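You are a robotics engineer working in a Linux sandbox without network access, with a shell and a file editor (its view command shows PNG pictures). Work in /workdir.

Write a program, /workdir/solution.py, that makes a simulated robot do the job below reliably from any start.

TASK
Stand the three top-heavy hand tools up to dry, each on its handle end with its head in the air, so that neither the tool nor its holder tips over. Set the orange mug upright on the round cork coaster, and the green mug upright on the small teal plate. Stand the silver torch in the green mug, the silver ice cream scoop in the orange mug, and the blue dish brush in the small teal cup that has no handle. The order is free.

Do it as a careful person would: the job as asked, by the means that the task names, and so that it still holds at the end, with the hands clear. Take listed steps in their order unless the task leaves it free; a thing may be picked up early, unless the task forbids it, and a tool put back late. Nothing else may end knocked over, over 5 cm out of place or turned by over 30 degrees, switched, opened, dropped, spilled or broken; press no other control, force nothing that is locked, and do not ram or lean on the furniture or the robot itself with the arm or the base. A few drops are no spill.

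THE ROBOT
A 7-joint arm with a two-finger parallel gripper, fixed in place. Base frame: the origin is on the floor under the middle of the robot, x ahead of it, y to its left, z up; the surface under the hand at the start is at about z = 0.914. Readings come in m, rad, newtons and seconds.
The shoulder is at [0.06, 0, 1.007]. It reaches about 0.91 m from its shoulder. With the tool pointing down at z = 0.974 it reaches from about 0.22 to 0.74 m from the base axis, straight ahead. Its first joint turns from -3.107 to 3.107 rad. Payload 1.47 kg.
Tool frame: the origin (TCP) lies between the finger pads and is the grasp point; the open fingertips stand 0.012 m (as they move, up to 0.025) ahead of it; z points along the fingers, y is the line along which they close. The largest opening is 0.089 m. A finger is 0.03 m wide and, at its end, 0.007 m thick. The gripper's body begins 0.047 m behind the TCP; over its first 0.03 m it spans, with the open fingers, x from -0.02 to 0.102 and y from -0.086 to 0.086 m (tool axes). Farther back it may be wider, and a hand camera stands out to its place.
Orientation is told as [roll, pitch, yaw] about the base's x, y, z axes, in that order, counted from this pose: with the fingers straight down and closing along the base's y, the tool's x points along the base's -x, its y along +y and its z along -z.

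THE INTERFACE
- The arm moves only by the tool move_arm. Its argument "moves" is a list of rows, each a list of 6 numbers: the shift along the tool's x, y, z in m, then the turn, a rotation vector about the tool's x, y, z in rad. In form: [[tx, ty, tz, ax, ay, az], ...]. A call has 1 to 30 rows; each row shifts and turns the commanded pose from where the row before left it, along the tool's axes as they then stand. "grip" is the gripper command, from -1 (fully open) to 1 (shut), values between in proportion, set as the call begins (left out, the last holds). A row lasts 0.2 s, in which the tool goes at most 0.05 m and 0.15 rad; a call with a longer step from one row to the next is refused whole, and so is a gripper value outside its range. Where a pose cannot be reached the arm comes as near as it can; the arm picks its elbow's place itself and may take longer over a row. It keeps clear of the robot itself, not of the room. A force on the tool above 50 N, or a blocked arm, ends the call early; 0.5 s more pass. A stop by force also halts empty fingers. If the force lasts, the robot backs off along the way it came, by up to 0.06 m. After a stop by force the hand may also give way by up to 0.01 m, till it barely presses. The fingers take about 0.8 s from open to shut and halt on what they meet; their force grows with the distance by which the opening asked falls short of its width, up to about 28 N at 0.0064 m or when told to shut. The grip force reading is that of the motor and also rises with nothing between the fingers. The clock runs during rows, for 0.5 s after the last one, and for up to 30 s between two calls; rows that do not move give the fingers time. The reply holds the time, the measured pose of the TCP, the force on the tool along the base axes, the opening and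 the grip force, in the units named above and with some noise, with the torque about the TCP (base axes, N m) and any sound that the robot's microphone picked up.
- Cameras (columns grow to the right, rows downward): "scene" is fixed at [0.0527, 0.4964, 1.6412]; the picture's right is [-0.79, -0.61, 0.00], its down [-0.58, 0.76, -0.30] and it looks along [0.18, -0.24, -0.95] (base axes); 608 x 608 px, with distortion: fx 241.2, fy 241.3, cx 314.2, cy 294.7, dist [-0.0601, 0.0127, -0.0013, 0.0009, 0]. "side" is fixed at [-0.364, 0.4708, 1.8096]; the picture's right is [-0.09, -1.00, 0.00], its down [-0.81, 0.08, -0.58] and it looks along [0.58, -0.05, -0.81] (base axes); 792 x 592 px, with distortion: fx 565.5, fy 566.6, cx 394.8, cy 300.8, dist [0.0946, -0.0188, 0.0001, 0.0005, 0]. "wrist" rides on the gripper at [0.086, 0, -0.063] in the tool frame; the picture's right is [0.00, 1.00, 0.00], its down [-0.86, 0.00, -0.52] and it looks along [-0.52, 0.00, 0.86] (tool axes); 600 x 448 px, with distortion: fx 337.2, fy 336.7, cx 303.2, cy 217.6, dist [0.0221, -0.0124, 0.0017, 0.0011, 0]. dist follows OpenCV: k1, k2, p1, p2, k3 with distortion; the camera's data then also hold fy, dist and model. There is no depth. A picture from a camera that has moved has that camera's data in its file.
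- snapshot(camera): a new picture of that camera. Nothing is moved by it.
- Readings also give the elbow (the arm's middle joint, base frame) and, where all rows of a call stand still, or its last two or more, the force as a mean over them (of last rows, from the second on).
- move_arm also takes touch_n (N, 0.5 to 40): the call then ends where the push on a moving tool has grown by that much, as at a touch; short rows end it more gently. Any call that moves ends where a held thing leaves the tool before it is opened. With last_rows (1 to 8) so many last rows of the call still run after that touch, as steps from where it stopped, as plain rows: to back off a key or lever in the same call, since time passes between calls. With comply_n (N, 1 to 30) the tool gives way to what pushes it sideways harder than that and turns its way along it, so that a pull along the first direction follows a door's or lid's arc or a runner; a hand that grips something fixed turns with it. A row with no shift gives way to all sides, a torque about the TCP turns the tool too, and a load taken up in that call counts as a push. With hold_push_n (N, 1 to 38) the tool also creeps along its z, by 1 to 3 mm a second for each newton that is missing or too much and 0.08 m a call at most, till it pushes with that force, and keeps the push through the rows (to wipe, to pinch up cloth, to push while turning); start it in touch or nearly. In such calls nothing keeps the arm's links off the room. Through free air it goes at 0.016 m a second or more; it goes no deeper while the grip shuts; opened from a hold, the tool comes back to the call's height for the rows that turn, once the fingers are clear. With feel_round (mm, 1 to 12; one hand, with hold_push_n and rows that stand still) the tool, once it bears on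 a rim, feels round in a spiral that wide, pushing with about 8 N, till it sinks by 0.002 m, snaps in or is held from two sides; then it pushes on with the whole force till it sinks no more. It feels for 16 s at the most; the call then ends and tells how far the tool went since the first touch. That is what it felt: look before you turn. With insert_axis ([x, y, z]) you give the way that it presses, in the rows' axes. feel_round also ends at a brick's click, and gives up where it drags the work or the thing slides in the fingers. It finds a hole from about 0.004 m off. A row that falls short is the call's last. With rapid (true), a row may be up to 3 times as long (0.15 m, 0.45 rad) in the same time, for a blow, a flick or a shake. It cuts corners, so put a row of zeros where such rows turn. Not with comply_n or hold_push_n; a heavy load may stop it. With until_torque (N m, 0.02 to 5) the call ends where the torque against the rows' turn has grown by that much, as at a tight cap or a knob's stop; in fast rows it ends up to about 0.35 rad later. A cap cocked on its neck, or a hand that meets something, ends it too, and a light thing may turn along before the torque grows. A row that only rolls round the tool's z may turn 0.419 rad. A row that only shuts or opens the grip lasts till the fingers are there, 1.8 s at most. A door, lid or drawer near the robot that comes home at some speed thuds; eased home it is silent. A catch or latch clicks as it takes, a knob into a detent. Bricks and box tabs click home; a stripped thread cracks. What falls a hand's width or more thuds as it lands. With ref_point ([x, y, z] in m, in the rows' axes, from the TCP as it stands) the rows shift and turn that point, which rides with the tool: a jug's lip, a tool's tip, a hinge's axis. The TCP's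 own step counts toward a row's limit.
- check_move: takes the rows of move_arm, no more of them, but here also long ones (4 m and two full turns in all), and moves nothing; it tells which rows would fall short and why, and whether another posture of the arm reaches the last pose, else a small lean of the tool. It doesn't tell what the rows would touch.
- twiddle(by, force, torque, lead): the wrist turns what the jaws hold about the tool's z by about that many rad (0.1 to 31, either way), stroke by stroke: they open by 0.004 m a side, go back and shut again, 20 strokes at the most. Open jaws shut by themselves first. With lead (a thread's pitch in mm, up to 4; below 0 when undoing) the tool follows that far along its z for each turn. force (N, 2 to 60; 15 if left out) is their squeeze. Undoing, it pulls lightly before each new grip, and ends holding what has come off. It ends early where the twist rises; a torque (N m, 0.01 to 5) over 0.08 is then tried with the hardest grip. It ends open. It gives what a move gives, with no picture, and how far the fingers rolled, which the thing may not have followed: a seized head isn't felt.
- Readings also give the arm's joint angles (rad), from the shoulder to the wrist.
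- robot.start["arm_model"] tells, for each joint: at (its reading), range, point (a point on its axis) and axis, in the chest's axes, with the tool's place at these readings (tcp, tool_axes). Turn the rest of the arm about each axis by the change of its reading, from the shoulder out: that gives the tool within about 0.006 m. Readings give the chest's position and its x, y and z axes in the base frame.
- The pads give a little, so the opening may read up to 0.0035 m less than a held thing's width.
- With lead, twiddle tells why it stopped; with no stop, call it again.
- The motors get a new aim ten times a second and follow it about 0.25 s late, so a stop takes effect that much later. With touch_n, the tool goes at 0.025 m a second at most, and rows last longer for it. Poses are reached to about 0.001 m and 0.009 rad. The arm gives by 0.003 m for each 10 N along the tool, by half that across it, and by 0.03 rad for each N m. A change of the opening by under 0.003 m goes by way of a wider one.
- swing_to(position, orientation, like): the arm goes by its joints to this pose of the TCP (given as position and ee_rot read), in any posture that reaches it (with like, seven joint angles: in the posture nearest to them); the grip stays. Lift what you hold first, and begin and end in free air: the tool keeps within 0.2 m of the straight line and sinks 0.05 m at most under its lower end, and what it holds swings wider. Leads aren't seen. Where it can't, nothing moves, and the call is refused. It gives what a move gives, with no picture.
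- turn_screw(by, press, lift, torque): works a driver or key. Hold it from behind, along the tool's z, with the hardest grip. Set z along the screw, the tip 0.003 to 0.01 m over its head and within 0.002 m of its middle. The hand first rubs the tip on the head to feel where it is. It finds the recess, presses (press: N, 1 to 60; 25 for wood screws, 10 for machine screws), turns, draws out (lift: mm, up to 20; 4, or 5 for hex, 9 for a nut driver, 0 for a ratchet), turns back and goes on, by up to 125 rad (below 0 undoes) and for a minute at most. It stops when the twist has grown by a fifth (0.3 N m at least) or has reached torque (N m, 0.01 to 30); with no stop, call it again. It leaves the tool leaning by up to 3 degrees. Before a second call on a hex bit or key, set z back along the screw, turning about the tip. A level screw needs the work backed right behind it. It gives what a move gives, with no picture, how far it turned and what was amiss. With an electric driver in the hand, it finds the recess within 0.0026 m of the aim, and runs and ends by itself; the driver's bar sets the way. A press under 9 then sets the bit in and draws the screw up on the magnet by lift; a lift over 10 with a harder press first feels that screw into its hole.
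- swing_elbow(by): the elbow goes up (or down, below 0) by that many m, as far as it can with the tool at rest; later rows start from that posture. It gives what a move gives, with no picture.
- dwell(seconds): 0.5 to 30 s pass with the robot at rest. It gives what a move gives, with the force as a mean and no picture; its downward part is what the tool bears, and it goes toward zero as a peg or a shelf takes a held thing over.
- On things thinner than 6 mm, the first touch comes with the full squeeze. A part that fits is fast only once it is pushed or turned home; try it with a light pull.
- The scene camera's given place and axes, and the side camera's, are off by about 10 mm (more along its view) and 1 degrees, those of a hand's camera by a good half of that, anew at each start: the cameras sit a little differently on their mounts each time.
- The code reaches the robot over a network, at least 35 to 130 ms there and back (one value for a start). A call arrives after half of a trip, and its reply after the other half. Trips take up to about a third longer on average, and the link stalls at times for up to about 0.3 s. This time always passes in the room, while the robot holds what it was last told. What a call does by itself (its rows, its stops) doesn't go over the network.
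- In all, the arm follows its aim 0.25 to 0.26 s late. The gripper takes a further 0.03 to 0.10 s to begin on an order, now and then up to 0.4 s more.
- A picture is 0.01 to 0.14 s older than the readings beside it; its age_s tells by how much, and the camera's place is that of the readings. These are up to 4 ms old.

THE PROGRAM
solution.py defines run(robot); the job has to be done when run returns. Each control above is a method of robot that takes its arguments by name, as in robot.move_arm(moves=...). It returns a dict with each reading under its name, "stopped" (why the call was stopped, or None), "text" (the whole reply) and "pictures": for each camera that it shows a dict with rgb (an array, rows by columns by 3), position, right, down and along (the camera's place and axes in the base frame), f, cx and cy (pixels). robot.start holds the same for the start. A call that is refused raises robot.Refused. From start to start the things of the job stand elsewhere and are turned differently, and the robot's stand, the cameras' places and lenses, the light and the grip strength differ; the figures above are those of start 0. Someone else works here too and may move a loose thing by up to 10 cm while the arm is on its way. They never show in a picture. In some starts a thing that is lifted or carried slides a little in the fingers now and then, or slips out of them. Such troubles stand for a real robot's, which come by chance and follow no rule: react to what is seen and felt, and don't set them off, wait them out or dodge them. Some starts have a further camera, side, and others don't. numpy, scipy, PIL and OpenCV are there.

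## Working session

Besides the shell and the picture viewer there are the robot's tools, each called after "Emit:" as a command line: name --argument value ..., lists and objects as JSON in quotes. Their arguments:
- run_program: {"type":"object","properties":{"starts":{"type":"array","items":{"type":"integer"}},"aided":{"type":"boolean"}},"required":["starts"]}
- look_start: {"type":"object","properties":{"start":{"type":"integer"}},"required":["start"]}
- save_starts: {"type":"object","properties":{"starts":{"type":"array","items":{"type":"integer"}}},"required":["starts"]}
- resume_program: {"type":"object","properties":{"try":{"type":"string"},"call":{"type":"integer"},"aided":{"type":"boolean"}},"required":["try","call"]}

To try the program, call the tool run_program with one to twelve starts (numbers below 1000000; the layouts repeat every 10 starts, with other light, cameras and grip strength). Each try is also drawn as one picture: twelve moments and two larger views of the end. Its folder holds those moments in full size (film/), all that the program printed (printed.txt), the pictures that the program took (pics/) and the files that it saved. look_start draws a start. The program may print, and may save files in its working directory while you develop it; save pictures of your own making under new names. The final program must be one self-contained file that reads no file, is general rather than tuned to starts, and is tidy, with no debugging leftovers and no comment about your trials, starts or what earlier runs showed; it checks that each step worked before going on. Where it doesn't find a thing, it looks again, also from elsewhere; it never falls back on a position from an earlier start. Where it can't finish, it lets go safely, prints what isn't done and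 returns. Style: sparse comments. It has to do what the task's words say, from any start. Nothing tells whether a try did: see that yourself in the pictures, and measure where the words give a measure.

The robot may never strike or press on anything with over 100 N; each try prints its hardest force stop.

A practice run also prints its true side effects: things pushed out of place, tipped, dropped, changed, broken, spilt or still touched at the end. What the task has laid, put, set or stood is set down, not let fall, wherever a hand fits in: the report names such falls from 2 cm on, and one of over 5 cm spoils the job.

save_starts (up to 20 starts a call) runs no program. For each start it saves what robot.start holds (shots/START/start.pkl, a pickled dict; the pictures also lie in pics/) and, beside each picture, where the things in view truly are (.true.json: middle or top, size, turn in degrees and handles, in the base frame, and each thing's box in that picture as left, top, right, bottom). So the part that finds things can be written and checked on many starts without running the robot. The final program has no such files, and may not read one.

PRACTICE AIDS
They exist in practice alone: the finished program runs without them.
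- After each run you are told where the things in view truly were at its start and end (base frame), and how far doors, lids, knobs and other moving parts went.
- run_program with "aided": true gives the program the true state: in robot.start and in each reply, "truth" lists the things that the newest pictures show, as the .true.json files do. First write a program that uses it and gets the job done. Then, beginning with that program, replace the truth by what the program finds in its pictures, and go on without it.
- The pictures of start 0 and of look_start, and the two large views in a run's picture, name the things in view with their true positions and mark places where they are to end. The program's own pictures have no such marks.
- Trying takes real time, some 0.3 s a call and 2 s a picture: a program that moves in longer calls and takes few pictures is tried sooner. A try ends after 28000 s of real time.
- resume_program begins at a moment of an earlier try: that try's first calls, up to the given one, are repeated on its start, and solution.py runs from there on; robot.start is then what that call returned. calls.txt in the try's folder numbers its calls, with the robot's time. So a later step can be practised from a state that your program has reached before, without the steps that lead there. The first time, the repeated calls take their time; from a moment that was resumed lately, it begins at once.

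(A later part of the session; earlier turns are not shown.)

```bash
cd /workdir; cat src/10_base.py src/20_camera.py
```

```text
"""Put two mugs on their mats and stand a torch, a scoop and a brush in their holders."""
import copy
import functools
import itertools
from dataclasses import dataclass, replace

import cv2
import numpy as np
from scipy.ndimage import gaussian_filter1d
from scipy.optimize import least_squares
from scipy.signal import correlate
from scipy.spatial import cKDTree
from scipy.spatial.transform import Rotation

TOP = 0.914
UP = np.array([0.0, 0.0, 1.0])
SHOULDER = np.array([0.06, 0.0, 1.007])
FINGERS_DOWN = np.diag([-1.0, 1.0, -1.0])
WIDEST = 0.089
NOTHING = np.zeros((0, 4))

ORANGE, GREEN, CUP = "orange mug", "green mug", "teal cup"
COASTER, PLATE = "cork coaster", "teal plate"
TORCH, SCOOP, BRUSH = "torch", "ice cream scoop", "dish brush"
MUGS, VESSELS, TOOLS = (ORANGE, GREEN), (ORANGE, GREEN, CUP), (TORCH, SCOOP, BRUSH)
GOAL = {ORANGE: COASTER, GREEN: PLATE, BRUSH: CUP, SCOOP: ORANGE, TORCH: GREEN}


# ---------------------------------------------------------------- geometry

def wrap(angle):
    return (angle + np.pi) % (2 * np.pi) - np.pi


def toward(angle):
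    return np.array([np.cos(angle), np.sin(angle), 0.0])


def azimuth(p):
    return np.arctan2(p[1] - SHOULDER[1], p[0] - SHOULDER[0])


def radius(p):
    return np.hypot(p[0] - SHOULDER[0], p[1] - SHOULDER[1])


def polar(angle, r, z):
    return np.r_[SHOULDER[:2] + r * toward(angle)[:2], z]


def apart(a, b):
    return np.hypot(a[0] - b[0], a[1] - b[1])


def distance(a, b):
    """How far apart two poses are, in m and in rad."""
    return np.linalg.norm((a - b)[:3, 3]), Rotation.from_matrix(a[:3, :3].T @ b[:3, :3]).magnitude()


def frame(p, yaw=0.0, rise=0.0, roll=0.0):
    """Pose at p whose x axis points along yaw and climbs by rise."""
    T = np.eye(4)
    T[:3, :3] = Rotation.from_euler("xyz", [roll, -rise, yaw]).as_matrix()
    T[:3, 3] = p
    return T


def hand_pose(p, heading, tilt):
    """Tool pose with the camera on the side of heading and the fingers tilted that way."""
    return frame(p, heading, tilt, np.pi)


def heading_of(T):
    return np.arctan2(T[0, 1], -T[1, 1])


def tilt_of(T):
    return np.arctan2(T[:3, 2] @ toward(heading_of(T)), -T[2, 2])


def yaw_of(T):
    return np.arctan2(T[1, 0], T[0, 0])


def rise_of(T):
    return np.arcsin(T[2, 0])


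def roll_of(T):
    return np.arctan2(T[2, 1], T[2, 2])


def shifted(T, by):
    T = T.copy()
    T[:3, 3] += by
    return T


def carry(T, points):
    return points @ T[:3, :3].T + T[:3, 3]


def carry_spheres(T, spheres):
    return np.c_[carry(T, spheres[:, :3]), spheres[:, 3]]


def unit(v):
    return v / (np.linalg.norm(v, axis=-1, keepdims=True) + 1e-9)


def ramp(x, low, high):
    return np.clip((x - low) / (high - low), 0, 1)


def disc(r, z, x=0.0):
    a = np.linspace(0, 2 * np.pi, 48, endpoint=False)
    return np.c_[x + r * np.cos(a), r * np.sin(a), np.full(48, z)]


def tube(*stations):
    """Circles round the x axis, each given as (x, radius) or (x, radius, z of its middle)."""
    return np.vstack([disc(r, x)[:, ::-1] + [0, 0, sum(z)] for x, r, *z in stations])


def box(xs, ys, zs):
    return np.array(list(itertools.product(xs, ys, zs)), float)


def beads(*stations, step=0.008):
    """Spheres (x, y, z, radius) strung along a line through the stations."""
    rows = np.array(stations, float)
    return np.vstack([np.linspace(a, b, int(np.linalg.norm((b - a)[:3]) / step) + 2)
                      for a, b in zip(rows, rows[1:])])


def fingertip(width):
    """How far the tips stand ahead of the TCP at this opening."""
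    return 0.055 * np.sqrt(1 - ((width / 2 - 0.009) / 0.055) ** 2) - 0.030


# ---------------------------------------------------------------- the things

@dataclass(frozen=True)
class Shape:
    """Tools have their origin at the handle end and x toward the head; the rest stand on theirs."""
    colour: str
    height: float          # of the outline seen from above
    spheres: np.ndarray
    parts: tuple = ()      # convex pieces
    hollows: tuple = ()    # loops with the colour outside them or, on metal, darkness inside
    grooves: tuple = ()    # dark circles round the axis
    radius: float = 0.0
    floor: float = 0.0     # height of the face that carries another thing
    rolls: tuple = (0.0,)  # the ways in which a tool can lie


def hoops(*stations, thickness=0.008):
    """Spheres round the z axis, each hoop given as (outer radius, height)."""
    centres = np.vstack([disc(r - thickness, z)[::1 if r > 0.045 else 3] for r, z in stations])
    return np.c_[centres, np.full(len(centres), thickness)]


def mug_shape(colour):
    wall = hoops(*[(0.04, z) for z in np.linspace(0.008, 0.087, 6)])
    return Shape(colour, 0.095, np.vstack([wall, HANDLE]), hollows=(disc(0.0365, 0.094),), radius=0.04, floor=0.006)


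MUG_BODY = np.vstack([disc(0.04, 0), disc(0.04, 0.095)])
HANDLE = beads((0.04, 0, 0.078, 0.006), (0.071, 0, 0.074, 0.007), (0.071, 0, 0.03, 0.007), (0.04, 0, 0.022, 0.006))
BOWL = np.vstack([disc(0.024 * np.cos(a), 0.007 - 0.024 * np.sin(a), 0.166) for a in np.linspace(0, 1.5, 8)])
SHAPES = {
    ORANGE: mug_shape("orange"),
    GREEN: mug_shape("green"),
    CUP: Shape("teal", 0.075, hoops(*[(0.032, z) for z in np.linspace(0.008, 0.067, 5)]),
               (np.vstack([disc(0.026, 0), disc(0.0312, 0.074)]),), radius=0.032, floor=0.004),
    PLATE: Shape("teal", 0.023, hoops((0.1, 0.015), (0.085, 0.01), (0.06, -0.003), (0.035, -0.003)),
                 (disc(0.1, 0.023),), radius=0.1, floor=0.005),
    COASTER: Shape("cork", 0.007, hoops((0.048, 0.003), (0.03, 0.003), thickness=0.004),
                   (disc(0.0475, 0.005),), radius=0.048, floor=0.007),
    TORCH: Shape("metal", 0.02,
                 beads((0.012, 0, 0, 0.0155), (0.1, 0, 0, 0.0155), (0.13, 0, 0, 0.022), (0.149, 0, 0, 0.0225)),
                 (tube((0, 0.0135), (0.003, 0.015), (0.108, 0.015)),
                  tube((0.106, 0.015), (0.128, 0.022), (0.165, 0.022), (0.167, 0.0205))),
                 hollows=(tube((0.167, 0.0195))[::-1],),
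                 grooves=tuple(tube((x, 0.022)) for x in (0.135, 0.141, 0.147))),
    SCOOP: Shape("metal", 0.017,
                 np.vstack([beads((0.012, 0, 0, 0.0125), (0.065, 0, 0, 0.0125), (0.1, 0, 0, 0.009), (0.14, 0, 0, 0.009)),
                            np.c_[disc(0.012, -0.005, 0.166)[::6], np.full(8, 0.012)]]),
                 (tube((0, 0.003), (0.004, 0.009), (0.012, 0.0125), (0.05, 0.013), (0.07, 0.0122), (0.095, 0.009)),
                  tube((0.09, 0.009), (0.118, 0.008)), tube((0.114, 0.008), (0.146, 0.009)), BOWL),
                 hollows=(disc(0.0225, 0.007, 0.166),), rolls=(0.0, np.pi)),
    BRUSH: Shape("brush", 0.016,
                 beads((0.006, 0, 0, 0.007), (0.07, 0, 0.003, 0.007), (0.112, 0, 0.011, 0.007),
                       (0.126, 0, 0.007, 0.014), (0.158, 0, 0.007, 0.0145)),
                 (tube((0, 0.007), (0.072, 0.007, 0.003)), tube((0.068, 0.007, 0.003), (0.12, 0.007, 0.012)),
                  np.vstack([box((0.116, 0.17), (-0.011, 0.011), (0.01, 0.017)),
                             box((0.119, 0.167), (-0.014, 0.014), (0.01, 0.017)),
                             box((0.119, 0.167), (-0.011, 0.011), (0.007, 0.02))]),
                  box((0.121, 0.165), (-0.0115, 0.0115), (-0.007, 0.008))),
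                 rolls=(0.0, np.pi, 1.45, -1.45)),
}


def middle_of(name, T):
    return carry(T, np.array([0.09 if name in TOOLS else 0.0, 0, 0]))


def spheres_of(poses):
    return np.vstack([NOTHING] + [carry_spheres(T, SHAPES[name].spheres) for name, T in poses.items()])


def without(poses, *names):
    return {name: T for name, T in poses.items() if name not in names}


def resting(name, p, yaw=0.0, roll=0.0, under=NOTHING):
    """How a thing rests with its middle over p: on the counter, or if a tool also on the spheres under it."""
    if name not in TOOLS:
        return frame([p[0], p[1], TOP], yaw)
    own = SHAPES[name].spheres - [0.09, 0, 0, 0]
    level = carry_spheres(frame([p[0], p[1], 0], yaw, 0, roll), own)
    off, touch = np.linalg.norm(level[:, None, :2] - under[:, :2], axis=2), own[:, 3:] + under[:, 3]
    borne = (under[:, 2] + np.sqrt(np.abs(touch ** 2 - off ** 2))) * (off < touch - 0.005)
    needed = np.maximum(borne.max(1, initial=0), TOP + own[:, 3]) - level[:, 2]
    rises = np.linspace(-0.5, 0.5, 201)
    heights = (needed - rises[:, None] * own[:, 0]).max(1)
    k = (heights + 0.015 * rises).argmin()
    return frame([p[0], p[1], heights[k]], yaw, rises[k], roll) @ frame([-0.09, 0, 0])


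# ---------------------------------------------------------------- pictures

def plane_grid(centre, half, step, z):
    ticks = np.arange(-round(half / step), round(half / step) + 1) * step
    x, y = np.meshgrid(centre[0] + ticks, centre[1] + ticks)
    return np.dstack([x, y, np.full(x.shape, z)])


def lookup(image, uv):
    uv = uv.astype(np.float32)
    return cv2.remap(image, uv[..., 0], uv[..., 1], cv2.INTER_LINEAR)


def blur(image, sigma):
    return cv2.GaussianBlur(image, (0, 0), sigma)


def square(n):
    return np.ones((n, n), np.uint8)


def finger_parts(width):
    half, tip = width / 2, fingertip(width)
    finger = (box((-0.014, 0.014), (half, half + 0.007), (tip - 0.05, tip)),
              box((-0.016, 0.016), (half, half + 0.014), (tip - 0.05, tip - 0.018)),
              np.vstack([box((-0.018, 0.018), (half + 0.006, half + 0.026), (tip - 0.046,)),
                         box((-0.02, 0.02), (max(half - 0.02, 0), half + 0.042), (tip - 0.075,))]))
    return [part * [1, side, 1] for part in finger for side in (1, -1)]


class View:
    """A picture of the wrist camera with the hand's pose and opening."""

    def __init__(self, picture, hand, width):
        self.rgb = np.ascontiguousarray(picture["rgb"][..., :3])
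        self.size = self.rgb.shape[:2]
        self.hand, self.width = hand, width
        self.K = np.array([[picture["f"], 0, picture["cx"]],
                           [0, picture.get("fy", picture["f"]), picture["cy"]], [0, 0, 1.0]])
        self.dist = np.array(picture.get("dist", np.zeros(5)), float)
        axes = np.stack([picture["right"], picture["down"], picture["along"]], 1)
        self.given = np.array(picture["position"], float), Rotation.from_matrix(axes).as_matrix()
        self.layers = {}
        self.remount(np.zeros(6))

    def remount(self, error):
        p, R = self.given
        self.p, self.R = p + R @ error[:3], R @ Rotation.from_rotvec(error[3:]).as_matrix()
        self.clear = self.whole = cv2.erode(np.ones(self.size, np.float32), square(7), borderValue=0)
        self.clear = self.behind([carry(self.hand, part) for part in finger_parts(self.width)], 3).clear

    def behind(self, parts, pixels=6):
        """This view with what the convex parts cover marked as not clear."""
        view = copy.copy(self)
        view.clear = self.clear.copy()
        for part in parts:
            hull = cv2.convexHull(self.project(part).astype(np.int32))
            cv2.fillConvexPoly(view.clear, hull, 0)
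            cv2.polylines(view.clear, [hull], True, 0, 2 * pixels)
        return view

    def project(self, points):
        c = (points - self.p) @ self.R
        x, y = (c[..., i] / np.maximum(c[..., 2], 1e-3) for i in (0, 1))
        k1, k2, p1, p2, k3 = self.dist
        r = np.minimum(x * x + y * y, 3.5)
        gain = 1 + r * (k1 + r * (k2 + r * k3))
        u = x * gain + 2 * p1 * x * y + p2 * (r + 2 * x * x) * (r < 3.5)
        v = y * gain + 2 * p2 * x * y + p1 * (r + 2 * y * y) * (r < 3.5)
        return np.clip(np.stack([u, v], -1) * self.K.diagonal()[:2] + self.K[:2, 2], -3000, 3000)

    def rays(self, uv):
        xy = cv2.undistortPoints(np.array(uv, float).reshape(-1, 1, 2), self.K, self.dist)[:, 0]
        return np.c_[xy, np.ones(len(xy))]

    def hit(self, rays, z=TOP):
        d = rays @ self.R.T
        return self.p + d * ((z - self.p[2]) / np.minimum(d[:, 2], -0.05))[:, None]

    def middle(self):
        return self.hit(np.array([[0.0, 0.0, 1.0]]))[0]

    def sample(self, name, points):
        return lookup(self.layer(name), self.project(points))

    def shows(self, points):
        return lookup(self.clear, self.project(points))

    def layer(self, name):
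        if name not in self.layers:
            self.layers[name] = LAYERS[name](self).astype(np.float32)
        return self.layers[name]


def balanced(view):
    """Colours divided by that of the counter."""
    pixels = view.rgb[::4, ::4].reshape(-1, 3).astype(float)
    high = pixels.max(1)
    pale = (high >= np.percentile(high, 45)) & (high < 248) & (np.ptp(pixels, axis=1) < 0.25 * high)
    return view.rgb / np.maximum(np.median(pixels[pale], 0) if pale.sum() > 200 else 180.0, 40.0)


def tone(view):
    """Hue in degrees, saturation and brightness."""
    colour = blur(view.layer("balanced"), 0.7)
    log = np.log(colour + 0.08)
    a, b = log[..., 0] - log[..., 1], log[..., 2] - log[..., 1]
    return np.dstack([np.degrees(np.arctan2(b, a)) % 360, np.hypot(a, b), colour.mean(2)])


def tinted(hues, saturations, darkest):
    def layer(view):
        hue, saturation, value = cv2.split(view.layer("tone"))
        return (ramp(hue, hues[0] - 5, hues[0]) * ramp(hue, hues[1] + 5, hues[1])
                * ramp(saturation, *saturations) * ramp(value, 0.6 * darkest, darkest))
    return layer


def shade(view):
    return np.log(view.layer("balanced").mean(2) + 0.1)


def smooth(view):
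    return blur(np.log(view.layer("balanced") + 0.15), 1.0)


def cork(view):
    log = np.log(blur(view.layer("balanced"), 1.3) + 0.08)
    a, b = log[..., 0] - log[..., 1], log[..., 2] - log[..., 1]
    grain = blur(np.abs(view.layer("shade") - cv2.medianBlur(view.layer("shade"), 5)), 2.5)
    return (ramp(a - b, 0.09, 0.2) * ramp(a - b, 0.6, 0.45) * ramp(a + b, -0.16, -0.08) * ramp(a + b, 0.12, 0.06)
            * ramp(log[..., 1], -1.3, -0.9) * ramp(grain, 0.006, 0.018))


def detail(view):
    """Fine changes of brightness, in which soft shadows hardly show."""
    return blur(view.layer("shade"), 0.8) - 0.9 * blur(view.layer("shade"), 2.5)


def slope(view):
    return np.dstack([cv2.Sobel(view.layer("detail"), -1, 1, 0), cv2.Sobel(view.layer("detail"), -1, 0, 1)]) / 8


def grey(view):
    """Without colour and not amid darkness."""
    coloured = cv2.dilate(ramp(blur(view.layer("tone")[..., 1], 1), 0.15, 0.3), square(5))
    return (1 - coloured) * ramp(blur(view.layer("bare"), 10), 0.15, 0.5)


def bare(view):
    """Pale, even and without colour, like the counter."""
    _, saturation, value = (cv2.medianBlur(c, 5) for c in cv2.split(view.layer("tone")))
    return ramp(saturation, 0.16, 0.1) * ramp(value, 0.3, 0.45)


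def specks(view):
    plain = cv2.medianBlur(view.rgb, 11).astype(np.float32)
    level = plain.mean(2)
    even = (level > 70) & (np.ptp(plain, axis=2) < 0.25 * level)
    even &= cv2.morphologyEx(level, cv2.MORPH_GRADIENT, square(7)) < 14
    even = cv2.erode(even.astype(np.uint8), square(5), borderValue=0)
    fine = blur(view.layer("shade"), 0.7)
    return np.dstack([np.clip(blur(fine, 3) - fine, -0.15, 0.15) * even, even])


def brush(view):
    return np.maximum(view.layer("blue"), view.layer("yellow"))


LAYERS = {
    "balanced": balanced, "tone": tone, "shade": shade, "smooth": smooth, "slope": slope, "specks": specks,
    "bare": bare, "grey": grey, "detail": detail, "cork": cork, "brush": brush,
    "orange": tinted((303, 340), (0.18, 0.45), 0.15),
    "green": tinted((205, 245), (0.06, 0.2), 0.1),
    "teal": tinted((171, 192), (0.08, 0.4), 0.05),
    "blue": tinted((150, 168), (0.08, 0.28), 0.3),
    "yellow": tinted((255, 285), (0.1, 0.28), 0.3),
}


def speck_pairs(a, b, reach):
    """Rays of two views that meet the same specks of the counter."""
    step, n, r = 0.001, 24, round(reach / 0.001)
    if apart(a.middle(), b.middle()) > 0.4:
        return None
    grid = plane_grid((a.middle() + b.middle()) / 2, 0.28, step, TOP)
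    A, B = a.sample("specks", grid), b.sample("specks", grid)
    pairs = []
    for i, j in itertools.product(range(n + r, len(grid) - n - r, 40), repeat=2):
        patch = np.s_[i - n:i + n + 1, j - n:j + n + 1]
        if min(A[patch][..., 1].mean(), B[patch][..., 1].mean()) < 0.85:
            continue
        around = B[i - n - r:i + n + r + 1, j - n - r:j + n + r + 1, 0]
        match = cv2.matchTemplate(around.copy(), A[patch][..., 0].copy(), cv2.TM_CCOEFF_NORMED)
        y, x = np.unravel_index(match.argmax(), match.shape)
        if match[y, x] > 0.5 and 0 < min(x, y) and max(x, y) < 2 * r:
            fine = [0.5 * (lo - hi) / (lo - 2 * mid + hi - 1e-9)
                    for lo, mid, hi in (match[y, x - 1:x + 2], match[y - 1:y + 2, x])]
            pairs.append((grid[i, j], grid[i, j] + step * np.array([x - r + fine[0], y - r + fine[1], 0])))
    if len(pairs) < 4:
        return None
    pairs = np.array(pairs)
    return a, b, a.rays(a.project(pairs[:, 0])), b.rays(b.project(pairs[:, 1]))


def calibrate(views):
    """The wrist camera's error on its mount, from the counter seen in overlapping pictures."""
    error = np.zeros(6)

    def misfit(e):
        for view in views:
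            view.remount(e)
        gaps = [(a.hit(ra) - b.hit(rb))[:, :2].ravel() / 0.0004 for a, b, ra, rb in matched]
        return np.concatenate(gaps + [e[:3] / 0.01, e[3:] / 0.02])

    for reach, loss in ((0.03, "soft_l1"), (0.006, "cauchy")):
        matched = [m for a, b in itertools.combinations(views, 2) if (m := speck_pairs(a, b, reach))]
        error = least_squares(misfit, error, loss=loss, x_scale=0.01).x
        misfit(error)
    return error
```

```bash
cd /workdir; cat src/30_finding.py
```

```text
# ---------------------------------------------------------------- finding things

CONTOUR, HOLLOW, GROOVE = range(3)
CELL = 0.003
BARREL = ("bare", box(np.linspace(0.01, 0.13, 12), np.linspace(-0.02, 0.02, 5), (0,)))
LEANING = {TORCH: (0.024, 0.47), SCOOP: (0.03, 0.61), BRUSH: (0.019, 0.57)}
CORES = {TORCH: BARREL, SCOOP: BARREL, COASTER: ("cork", np.vstack([disc(0.015, 0.007), disc(0.03, 0.007)]))}


@dataclass
class Sighting:
    pose: np.ndarray
    match: float           # how well the visible outline lies on edges of the right kind, 0 to 1
    seen: float            # share of the outline that is visible
    edges: tuple = (0, 0, 0)  # mean strength of the visible edges of each kind

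    @property
    def merit(self):
        return self.match * min(self.seen + 0.15, 1)


def silhouettes(view, parts, T):
    """Each convex part's outline as a loop of points in the room."""
    placed = [carry(T, part) for part in parts]
    return [p[cv2.convexHull(view.project(p).astype(np.float32), returnPoints=False)[:, 0]] for p in placed]


def covered(view, loops, uv, grow=0.0):
    """Which picture points lie inside any of the loops."""
    result = np.zeros(uv.shape[:-1], bool)
    for loop in loops:
        corners = view.project(loop)
        sides = np.roll(corners, -1, 0) - corners
        inward = sides[:, ::-1] * [-1, 1] / (np.linalg.norm(sides, axis=1, keepdims=True) + 1e-9)
        result |= (uv @ inward.T - (corners * inward).sum(1) > -grow).all(-1)
    return result


def solids(poses):
    """The convex parts of these things in the room."""
    return [carry(T, part) for name, T in poses.items() for part in SHAPES[name].parts or (MUG_BODY, HANDLE[:, :3])]


def trace(view, loop):
    """Evenly spaced points on a loop, and its outward normals in the picture."""
    closed = np.vstack([loop, loop[:1]])
    sides = np.diff(view.project(closed), axis=0)
    length = np.r_[0, np.cumsum(np.linalg.norm(sides, axis=1))]
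    at = np.linspace(0, length[-1], int(np.clip(length[-1] / 4, 12, 120)), endpoint=False)
    normals = sides[np.searchsorted(length[:-1], at, "right") - 1][:, ::-1] * [1, -1] + 1e-9
    return (np.stack([np.interp(at, length, closed[:, k]) for k in range(3)], 1),
            normals / np.linalg.norm(normals, axis=1, keepdims=True))


def outline(view, shape, T):
    """Points on a thing's edges, their normals in the picture and their kinds."""
    hulls, pieces = silhouettes(view, shape.parts, T), []
    for hull in hulls:
        p, n = trace(view, hull)
        keep = ~covered(view, [other for other in hulls if other is not hull], view.project(p), 0.5)
        pieces.append((p[keep], n[keep], CONTOUR))
    for loop in shape.hollows:
        p = carry(T, loop)
        if unit(np.cross(p[1] - p[0], p[2] - p[1]) * 1e6) @ unit(view.p - p.mean(0)) > 0.3 or not hulls:
            pieces.append((*trace(view, silhouettes(view, [loop], T)[0]), HOLLOW))
    for loop in shape.grooves:
        p = carry(T, loop)
        across = (view.project(np.roll(p, 1, 0)) - view.project(np.roll(p, -1, 0)))[:, ::-1] * [1, -1] + 1e-9
        facing = (p - p.mean(0)) @ (view.p - p.mean(0))
        keep = facing > 0.4 * facing.max()
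        pieces.append((p[keep], across[keep] / np.linalg.norm(across[keep], axis=1, keepdims=True), GROOVE))
    points, normals, kinds = zip(*pieces)
    return np.vstack(points), np.vstack(normals), np.repeat(kinds, [len(p) for p in points])


def edge_profiles(view, colour, at, normals, kinds):
    """How much each picture point looks like an edge of its kind, 0 to 1."""
    n = normals[:, None]

    def soft(x, half):
        return np.maximum(x, 0) / (np.abs(x) + half)

    def beside(name, pixels):
        return lookup(view.layer(name), at + pixels * n)

    if colour != "metal":
        reach = np.where(kinds == HOLLOW, -1, 1)[:, None, None] * (2.5 if colour == "cork" else 1.5)
        return np.clip(beside(colour, -reach) - beside(colour, reach), 0, 1)
    slopes = beside("slope", 0)
    across, along = (slopes * n).sum(-1), (slopes * n[..., ::-1] * [1, -1]).sum(-1)
    inner, outer = beside("shade", -1.8), beside("shade", 1.8)
    return np.choose(kinds[:, None], [soft(np.abs(across) - np.abs(along), 0.01) * np.where(across < 0, 1, 0.4),
                                      soft(outer - inner, 0.15),
                                      soft(np.minimum(inner, outer) - beside("shade", 0), 0.03)])


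def nudge(pivot, change):
    """The motion by change (shift and turn) in the axes of pivot."""
    M = np.eye(4)
    M[:3, :3], M[:3, 3] = Rotation.from_rotvec(change[3:]).as_matrix(), change[:3]
    return pivot @ M @ np.linalg.inv(pivot)


def edge_rates(view, points, normals, pivot, ways):
    """By how many pixels each point moves along its normal for each way of moving about pivot."""
    uv = view.project(points)
    return 100 * np.stack([((view.project(carry(nudge(pivot, way / 100), points)) - uv) * normals).sum(1)
                           for way in ways], 1)


def fit_outline(view, shape, T, pivot, spans):
    """Move T within spans (shifts and turns about pivot) till the outline lies on the picture's edges."""
    ways = np.diag(spans)[np.flatnonzero(spans)]
    count = 15 if len(ways) > 2 else 41
    ticks = np.array(list(itertools.product(np.linspace(-1, 1, count), repeat=len(ways))), np.float32)
    for scale in (1, 0.45, 0.1):
        points, normals, kinds = outline(view, shape, T)
        if not len(points):
            return Sighting(T, 0.0, 0.0)
        rates = scale * edge_rates(view, points, normals, pivot, ways).astype(np.float32)
        reach = int(min(np.abs(rates).sum(1).max(), 150)) + 3
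        at = view.project(points)[:, None] + normals[:, None] * np.arange(-2 * reach, 2 * reach + 1)[:, None] / 2
        visible = lookup(view.clear, at)
        edges = edge_profiles(view, shape.colour, at, normals, kinds) * visible
        edges = gaussian_filter1d(edges, np.clip(2.5 * np.abs(rates).mean() / count, 1, 12), axis=1)
        index = np.clip(2 * (rates @ ticks.T + reach) + 0.5, 0, 4 * reach).astype(np.int32)
        weights = np.array([1, 0.4, 0.5])[kinds] / np.bincount(kinds)[kinds]
        best = (weights @ np.take_along_axis(edges, index, 1) - 0.001 * (ticks ** 2).sum(1)).argmax()
        T = nudge(pivot, scale * ticks[best] @ ways) @ T
    rows = np.arange(len(points))
    shown, found = visible[rows, index[:, best]] > 0.5, edges[rows, index[:, best]]
    strengths = [found[shown & (kinds == k)].sum() / max((shown & (kinds == k)).sum(), 8) for k in range(3)]
    contour, hollow, groove = strengths
    if shape.colour != "metal":
        match = ramp(found[shown], 0, 0.55).sum() / max(shown.sum(), 1)
    elif shape.grooves:
        match = ramp(contour, 0.2, 0.45) * ramp(groove, 0.15, 0.42)
    else:
        match = ramp(contour, 0.3, 0.6) * (ramp(hollow, 0.1, 0.45) if HOLLOW in kinds else 0.85)
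    return Sighting(T, float(match), float(shown.mean()), strengths)


def snap(view, shape, start, pivot, play, change):
    """Draw a thing near the camera onto the sharp edges about it; change counts in units of play."""
    for sigma in (8, 6, 4, 3, 2, 1.5, 1.5):
        points, normals, kinds = outline(view, shape, nudge(pivot, change * play) @ start)
        rates = edge_rates(view, points, normals, pivot, np.diag(play))
        steps, n = np.linspace(-2.5, 2.5, 41) * sigma, normals[:, None]
        at = view.project(points)[:, None] + n * steps[:, None]
        across, along = (np.abs(lookup(view.layer("smooth"), at + d) - lookup(view.layer("smooth"), at - d)).max(-1)
                         for d in (n, n[..., ::-1] * [1, -1]))
        edges, shown = np.maximum(across - along, 0), lookup(view.whole, at)
        edges *= shown / (edges + 0.08)
        pulls = edges ** 2 * np.exp(-0.5 * (steps / sigma) ** 2) + 1e-9
        worth = np.where(kinds == HOLLOW, 2, 1)
        weights = worth * pulls.sum(1) / (pulls.sum(1) + 0.5) / (2 * sigma ** 2)
        change = change + 1.3 * np.linalg.solve(rates.T * weights @ rates + np.eye(6),
                                                rates.T * weights @ (pulls @ steps / pulls.sum(1)) - change)
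    strength = np.average((edges * np.exp(-0.5 * (steps / 2.5) ** 2)).max(1), weights=worth * shown[:, 20] + 1e-9)
    return Sighting(nudge(pivot, change * play) @ start, strength - 0.01 * change @ change, shown[:, 20].mean())


def in_hand(view, name, T):
    """Where a held tool is, if it may have slid or turned in the fingers since it was at T."""
    pinch = view.hand.copy()
    pinch[:3, 3] = T[:3, 3] + T[:3, 0] * ((pinch - T)[:3, 3] @ T[:3, 0])
    play = np.array([0.008, 0.002, 0.008, 0.1, 0.15, 0.03])
    return max((snap(view, SHAPES[name], T, pinch, play, np.array([x, 0, z, 0, turn, 0]))
                for x, z, turn in itertools.product((0, -1), (0, 1), (0, 1, -1))), key=lambda s: s.match)


def coarse(image):
    """A millimetre map averaged over cells of CELL."""
    k = round(CELL / 0.001)
    n = len(image) // k
    return image[:n * k, :n * k].reshape(n, k, n, k).mean((1, 3))


def directions(image):
    """Edges as complex numbers of length up to 1 at twice their angle, so that their sign drops out."""
    g = (cv2.Sobel(image, -1, 1, 0) + 1j * cv2.Sobel(image, -1, 0, 1)) / 8
    return g * g / (np.abs(g) ** 2 + 0.012 ** 2)


@functools.lru_cache(None)
def template(name, yaw):
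    """What a thing looks like from above: its edge directions if of metal, else where its colour is and is not."""
    shape, T = SHAPES[name], frame(np.zeros(3), yaw)
    n = 3 * int(((shape.radius or 0.1) + 0.02) / CELL) + 1
    drawing = np.zeros((2 * n + 1, 2 * n + 1), np.uint8)

    def corners(part):
        xy = (carry(T, part) - middle_of(name, T))[:, :2] * 1000 + n
        return cv2.convexHull(np.rint(xy * 16).astype(np.int32))

    for part in shape.parts:
        cv2.fillConvexPoly(drawing, corners(part), 1, shift=4)
    if shape.colour == "metal":
        cv2.polylines(drawing, [corners(mark) for mark in shape.hollows + shape.grooves], True, 0, 2, shift=4)
        edges = directions(0.1 * blur(drawing.astype(np.float32), 1.2))
        return (coarse(edges / np.abs(edges).sum()) * 9).astype(np.complex64)
    if name in MUGS:
        r = np.hypot(*np.mgrid[-n:n + 1, -n:n + 1]) / 1000
        drawing, beside = np.abs(r - 0.0385) < 0.002, np.abs(r - 0.029) < 0.004
    else:
        beside = np.abs(cv2.distanceTransform(1 - drawing, cv2.DIST_L2, 3) - 9) < 6
    return (coarse(drawing / drawing.sum() - 0.8 * beside / beside.sum()) * 9).astype(np.float32)


def guesses(view, name, allowed):
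    """Places and turns at which the view, spread out flat, looks like the thing."""
    shape = SHAPES[name]
    grid = plane_grid(view.middle(), 0.46, CELL, TOP + shape.height)
    uv = view.project(grid).astype(np.float32)
    fine = cv2.resize(uv, None, fx=3, fy=3)
    if shape.colour == "metal":
        flat = coarse(directions(lookup(view.layer("detail"), fine))) * lookup(view.layer("grey"), uv)
    else:
        flat = coarse(lookup(view.layer(shape.colour), fine))
    flat = flat * lookup(view.clear, uv)
    if np.abs(flat).sum() * CELL ** 2 < 0.0004:
        return
    yaws = np.linspace(0, 2 * np.pi, 60, endpoint=False) if name in TOOLS else np.zeros(1)
    scores = np.stack([correlate(flat, template(name, yaw), "same", "fft").real for yaw in yaws])
    scores *= (np.linalg.norm(grid - view.middle(), axis=2) < 0.36) & allowed(grid)
    least = max(0.5 * scores.max(), 0.1)
    for _ in range(4):
        k, i, j = np.unravel_index(scores.argmax(), scores.shape)
        if scores[k, i, j] < least:
            return
        yield grid[i, j], yaws[k]
        scores[np.abs(wrap(yaws - yaws[k])) < 0.5] *= np.linalg.norm(grid - grid[i, j], axis=2) > 0.03


def bristles(view, T):
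    """How well the head of the brush shows blue and yellow where it should."""
    ring = np.array([[0, 0.02], [0.014, 0.0135], [-0.014, 0.0135], [0.0115, 0], [-0.0115, 0], [0, -0.007]])
    points = carry(T, np.stack([np.c_[np.full(6, x), ring] for x in (0.13, 0.143, 0.156)]))
    facing = ramp((unit(points - points.mean(1, keepdims=True)) * unit(view.p - points)).sum(-1), 0.45, 0.8)
    blue = view.sample("blue", points)
    return np.average(np.where(ring[:, 1] > 0.01, blue, 1 - blue), weights=facing * view.shows(points) + 1e-6)


def settle(view, name, T):
    """Fit a thing that rests on a level face, starting from pose T."""
    spans = [0.012, 0.009, 0, 0, 0, 0.12] if name in TOOLS else [0.03, 0.03, 0, 0, 0, 0]
    sighting = fit_outline(view, SHAPES[name], T, frame(middle_of(name, T), yaw_of(T)), spans)
    if name in CORES:
        layer, points = CORES[name]
        points = carry(sighting.pose, points)[None]
        sighting.match *= ramp(np.average(view.sample(layer, points), weights=view.shows(points) + 1e-6), 0.3, 0.65)
    if name == BRUSH:
        sighting.match *= 0.5 + 0.5 * ramp(bristles(view, sighting.pose), 0.2, 0.8)
    return sighting


def sightings(view, name, allowed, under):
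    """The thing fitted at each likely place, in each way that it can lie there."""
    for p, yaw in guesses(view, name, allowed):
        first = settle(view, name, resting(name, p, yaw))
        yield first
        if name in TOOLS and first.edges[CONTOUR] > 0.25:
            p, yaw = middle_of(name, first.pose), yaw_of(first.pose)
            rolls = SHAPES[name].rolls if first.edges[HOLLOW] < 0.36 else (0.0,)
            ways = [resting(name, p, yaw, roll, spheres) for spheres in (NOTHING, under) for roll in rolls]
            yield from (settle(view, name, T) for i, T in enumerate(ways)
                        if i and not any(np.allclose(T, other) for other in ways[:i]))


def leaning(view, name, holder):
    """The tool fitted as it leans in its holder, every way round that shows its head."""
    shape, (foot, lean) = SHAPES[name], LEANING[name]
    floor = holder[:3, 3] + (SHAPES[GOAL[name]].floor + 0.005) * UP
    head = shape.spheres[shape.spheres[:, 0] > 0.13, :3]
    for heading, roll in itertools.product(np.arange(12) * np.pi / 6, shape.rolls):
        T = frame(floor - foot * toward(heading), heading, np.pi / 2 - lean, roll)
        if view.shows(carry(T, head)[None]).mean() > 0.5:
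            fit = fit_outline(view, shape, T, frame(floor, heading), [0, 0, 0.006, 0, 0.08, 0.27])
            seen = view.shows(carry(fit.pose, head)[None]).mean() * ramp(fit.seen, 0.2, 0.45)
            yield Sighting(fit.pose, np.sqrt(fit.match), seen)


def handle_yaw(views, name, T):
    """The turn of a mug that puts its handle where the views show its colour."""
    shape, yaws = SHAPES[name], np.linspace(-np.pi, np.pi, 120, endpoint=False)
    handles = np.stack([carry(frame(T[:3, 3], yaw), HANDLE[:, :3]) for yaw in yaws])
    votes = np.zeros(len(yaws))
    for view in views:
        body = silhouettes(view, [MUG_BODY], T)
        free = ~covered(view, body, view.project(handles), 3) * view.shows(handles)
        votes += (free * (view.sample(shape.colour, handles) - 0.4)).sum(1)
    return yaws[gaussian_filter1d(votes, 1, mode="wrap").argmax()]


def counter_edge(views):
    """Direction and distance from the shoulder of the line at which the bare counter begins."""
    grid = plane_grid(SHOULDER, 0.7, 0.005, TOP)
    seen = [view.shows(grid) for view in views]
    evidence = sum(s * (2 * view.sample("bare", grid) - 1) for s, view in zip(seen, views)) / np.maximum(sum(seen), 1)
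    normals, steps = np.linspace(-2, 2, 161), []
    for normal in normals:
        depth = np.clip((grid - SHOULDER) @ toward(normal) / 0.005, 0, 101).astype(int)
        profile = np.bincount(depth.ravel(), evidence.ravel(), 102)[1:-1]
        steps.append(np.correlate(profile, np.repeat([-1, 1], 6), "valid"))
    i, j = np.unravel_index(np.argmax(steps), np.shape(steps))
    return normals[i], (j + 7) * 0.005


def standing_clutter(views, poses, edge):
    """Spheres at the back of the counter through which no view sees bare counter."""
    grid = plane_grid(SHOULDER, 1.0, 0.025, TOP)
    standing = (grid - SHOULDER) @ toward(edge[0]) - edge[1] > 0.28
    things = [carry(T, SHAPES[name].spheres[:, :3]) for name, T in poses.items()]
    loops = [silhouettes(view, things, np.eye(4)) for view in views]
    spheres = []
    for height in np.arange(0, 0.34, 0.03):
        points, blocked = grid + height * UP, np.zeros(standing.shape, bool)
        for view, known in zip(views, loops):
            seen = (view.shows(points) > 0.9) & ~covered(view, known, view.project(points), 14)
            bare = view.sample("bare", points) > 0.5
            blocked |= seen & ~bare
            standing &= ~(seen & bare)
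        if height == 0:
            standing &= blocked
        spheres.append(points[standing])
    centres = np.vstack(spheres)
    return np.c_[centres, np.full(len(centres), 0.015)]


def free_ground(views, poses, edge):
    """A map in cells of 5 mm of the distance to the counter's edge, the sink or clutter."""
    grid = plane_grid(SHOULDER, 1.0, 0.005, TOP)
    votes = sum(view.behind(solids(poses), 10).shows(grid) * (2 * view.sample("bare", grid) - 1) for view in views)
    taken = cKDTree(spheres_of(poses)[:, :2]).query(grid[..., :2], distance_upper_bound=0.05)[0] < 0.05
    free = ((votes > 0) | taken & (votes > -0.5)) & ((grid - SHOULDER) @ toward(edge[0]) > edge[1])
    free = cv2.morphologyEx(cv2.medianBlur(free.astype(np.uint8), 7), cv2.MORPH_CLOSE, square(5))
    _, labels, sizes, _ = cv2.connectedComponentsWithStats(cv2.morphologyEx(free, cv2.MORPH_OPEN, square(9)))
    main = labels == sizes[1:, cv2.CC_STAT_AREA].argmax() + 1
    return 0.005 * cv2.distanceTransform(main.astype(np.uint8), cv2.DIST_L2, 3)


LIKELY, SURE = 0.5, 0.75
ON_MAT = {ORANGE: 0.011, GREEN: 0.018}


def stands(name, T):
    return name in TOOLS and rise_of(T) > 0.8


class Scene:
    """What is known of the counter and the things on it."""

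    def __init__(self):
        self.poses, self.lost = {}, set(SHAPES)
        self.clutter, self.ground = NOTHING, np.ones((401, 401), np.float32)

    def room(self, points):
        """How far the points are from the counter's edge, the sink or clutter."""
        cells = np.clip(np.rint((points[..., :2] - SHOULDER[:2] + 1) / 0.005), 0, 400).astype(int)
        return self.ground[cells[..., 1], cells[..., 0]]

    def done(self, name):
        if name in self.lost or GOAL[name] in self.lost:
            return False
        off = apart(self.poses[name][:3, 3], self.poses[GOAL[name]][:3, 3])
        return off < ON_MAT[name] if name in MUGS else stands(name, self.poses[name]) and off < 0.045

    def floor_for(self, p):
        for mat in (COASTER, PLATE):
            if mat in self.poses and apart(p, self.poses[mat][:3, 3]) < 0.45 * SHAPES[mat].radius + 0.01:
                return TOP + SHAPES[mat].floor
        return TOP

    def candidates(self, view, name, wanted):
        """Sightings of a thing: first where it was, and if that is in doubt all over the view."""
        others = without(self.poses, name, *self.lost)
        cover = {n: T for n, T in others.items() if stands(n, T) or name not in VESSELS and n not in (COASTER, PLATE)}
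        view = view.behind(solids(cover), 3)
        old = self.poses.get(name)
        if old is not None and not stands(name, old):
            yield (again := settle(view, name, old))
            if again.merit > SURE:
                return
        under = spheres_of({n: T for n, T in others.items() if n not in VESSELS and not stands(n, T)})
        for sighting in sightings(view, name, lambda points: self.room(points) > 0, under):
            if self.room(middle_of(name, sighting.pose)) > 0.012:
                yield sighting
        if wanted and name in TOOLS and GOAL[name] in others:
            yield from leaning(view, name, others[GOAL[name]])

    def spot(self, views, name, least, wanted=False):
        """Place a thing by its best sighting in the views; returns whether that is good enough."""
        found = [(s, view) for view in views for s in self.candidates(view, name, wanted) if s.merit > least]
        if not found:
            return False
        best, view = max(found, key=lambda f: f[0].merit - 0.2 * apart(f[1].p, middle_of(name, f[0].pose)))
        T = best.pose
        if name in MUGS:
            rim = view.rays(view.project(carry(T, SHAPES[name].height * UP)))
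            p = view.hit(rim, self.floor_for(T[:3, 3]) + SHAPES[name].height)[0] - SHAPES[name].height * UP
            T = frame(p, handle_yaw(views, name, frame(p)))
        self.poses[name] = T
        self.lost.discard(name)
        return True

    def take_in(self, view, wanted, held=None):
        """Update the things that the view shows; returns whether the wanted one is among them."""
        for name, T in without(self.poses, wanted, held).items():
            if not stands(name, T) and apart(middle_of(name, T), view.middle()) < 0.35:
                self.spot([view], name, SURE)
        return self.spot([view], wanted, LIKELY, True)
```

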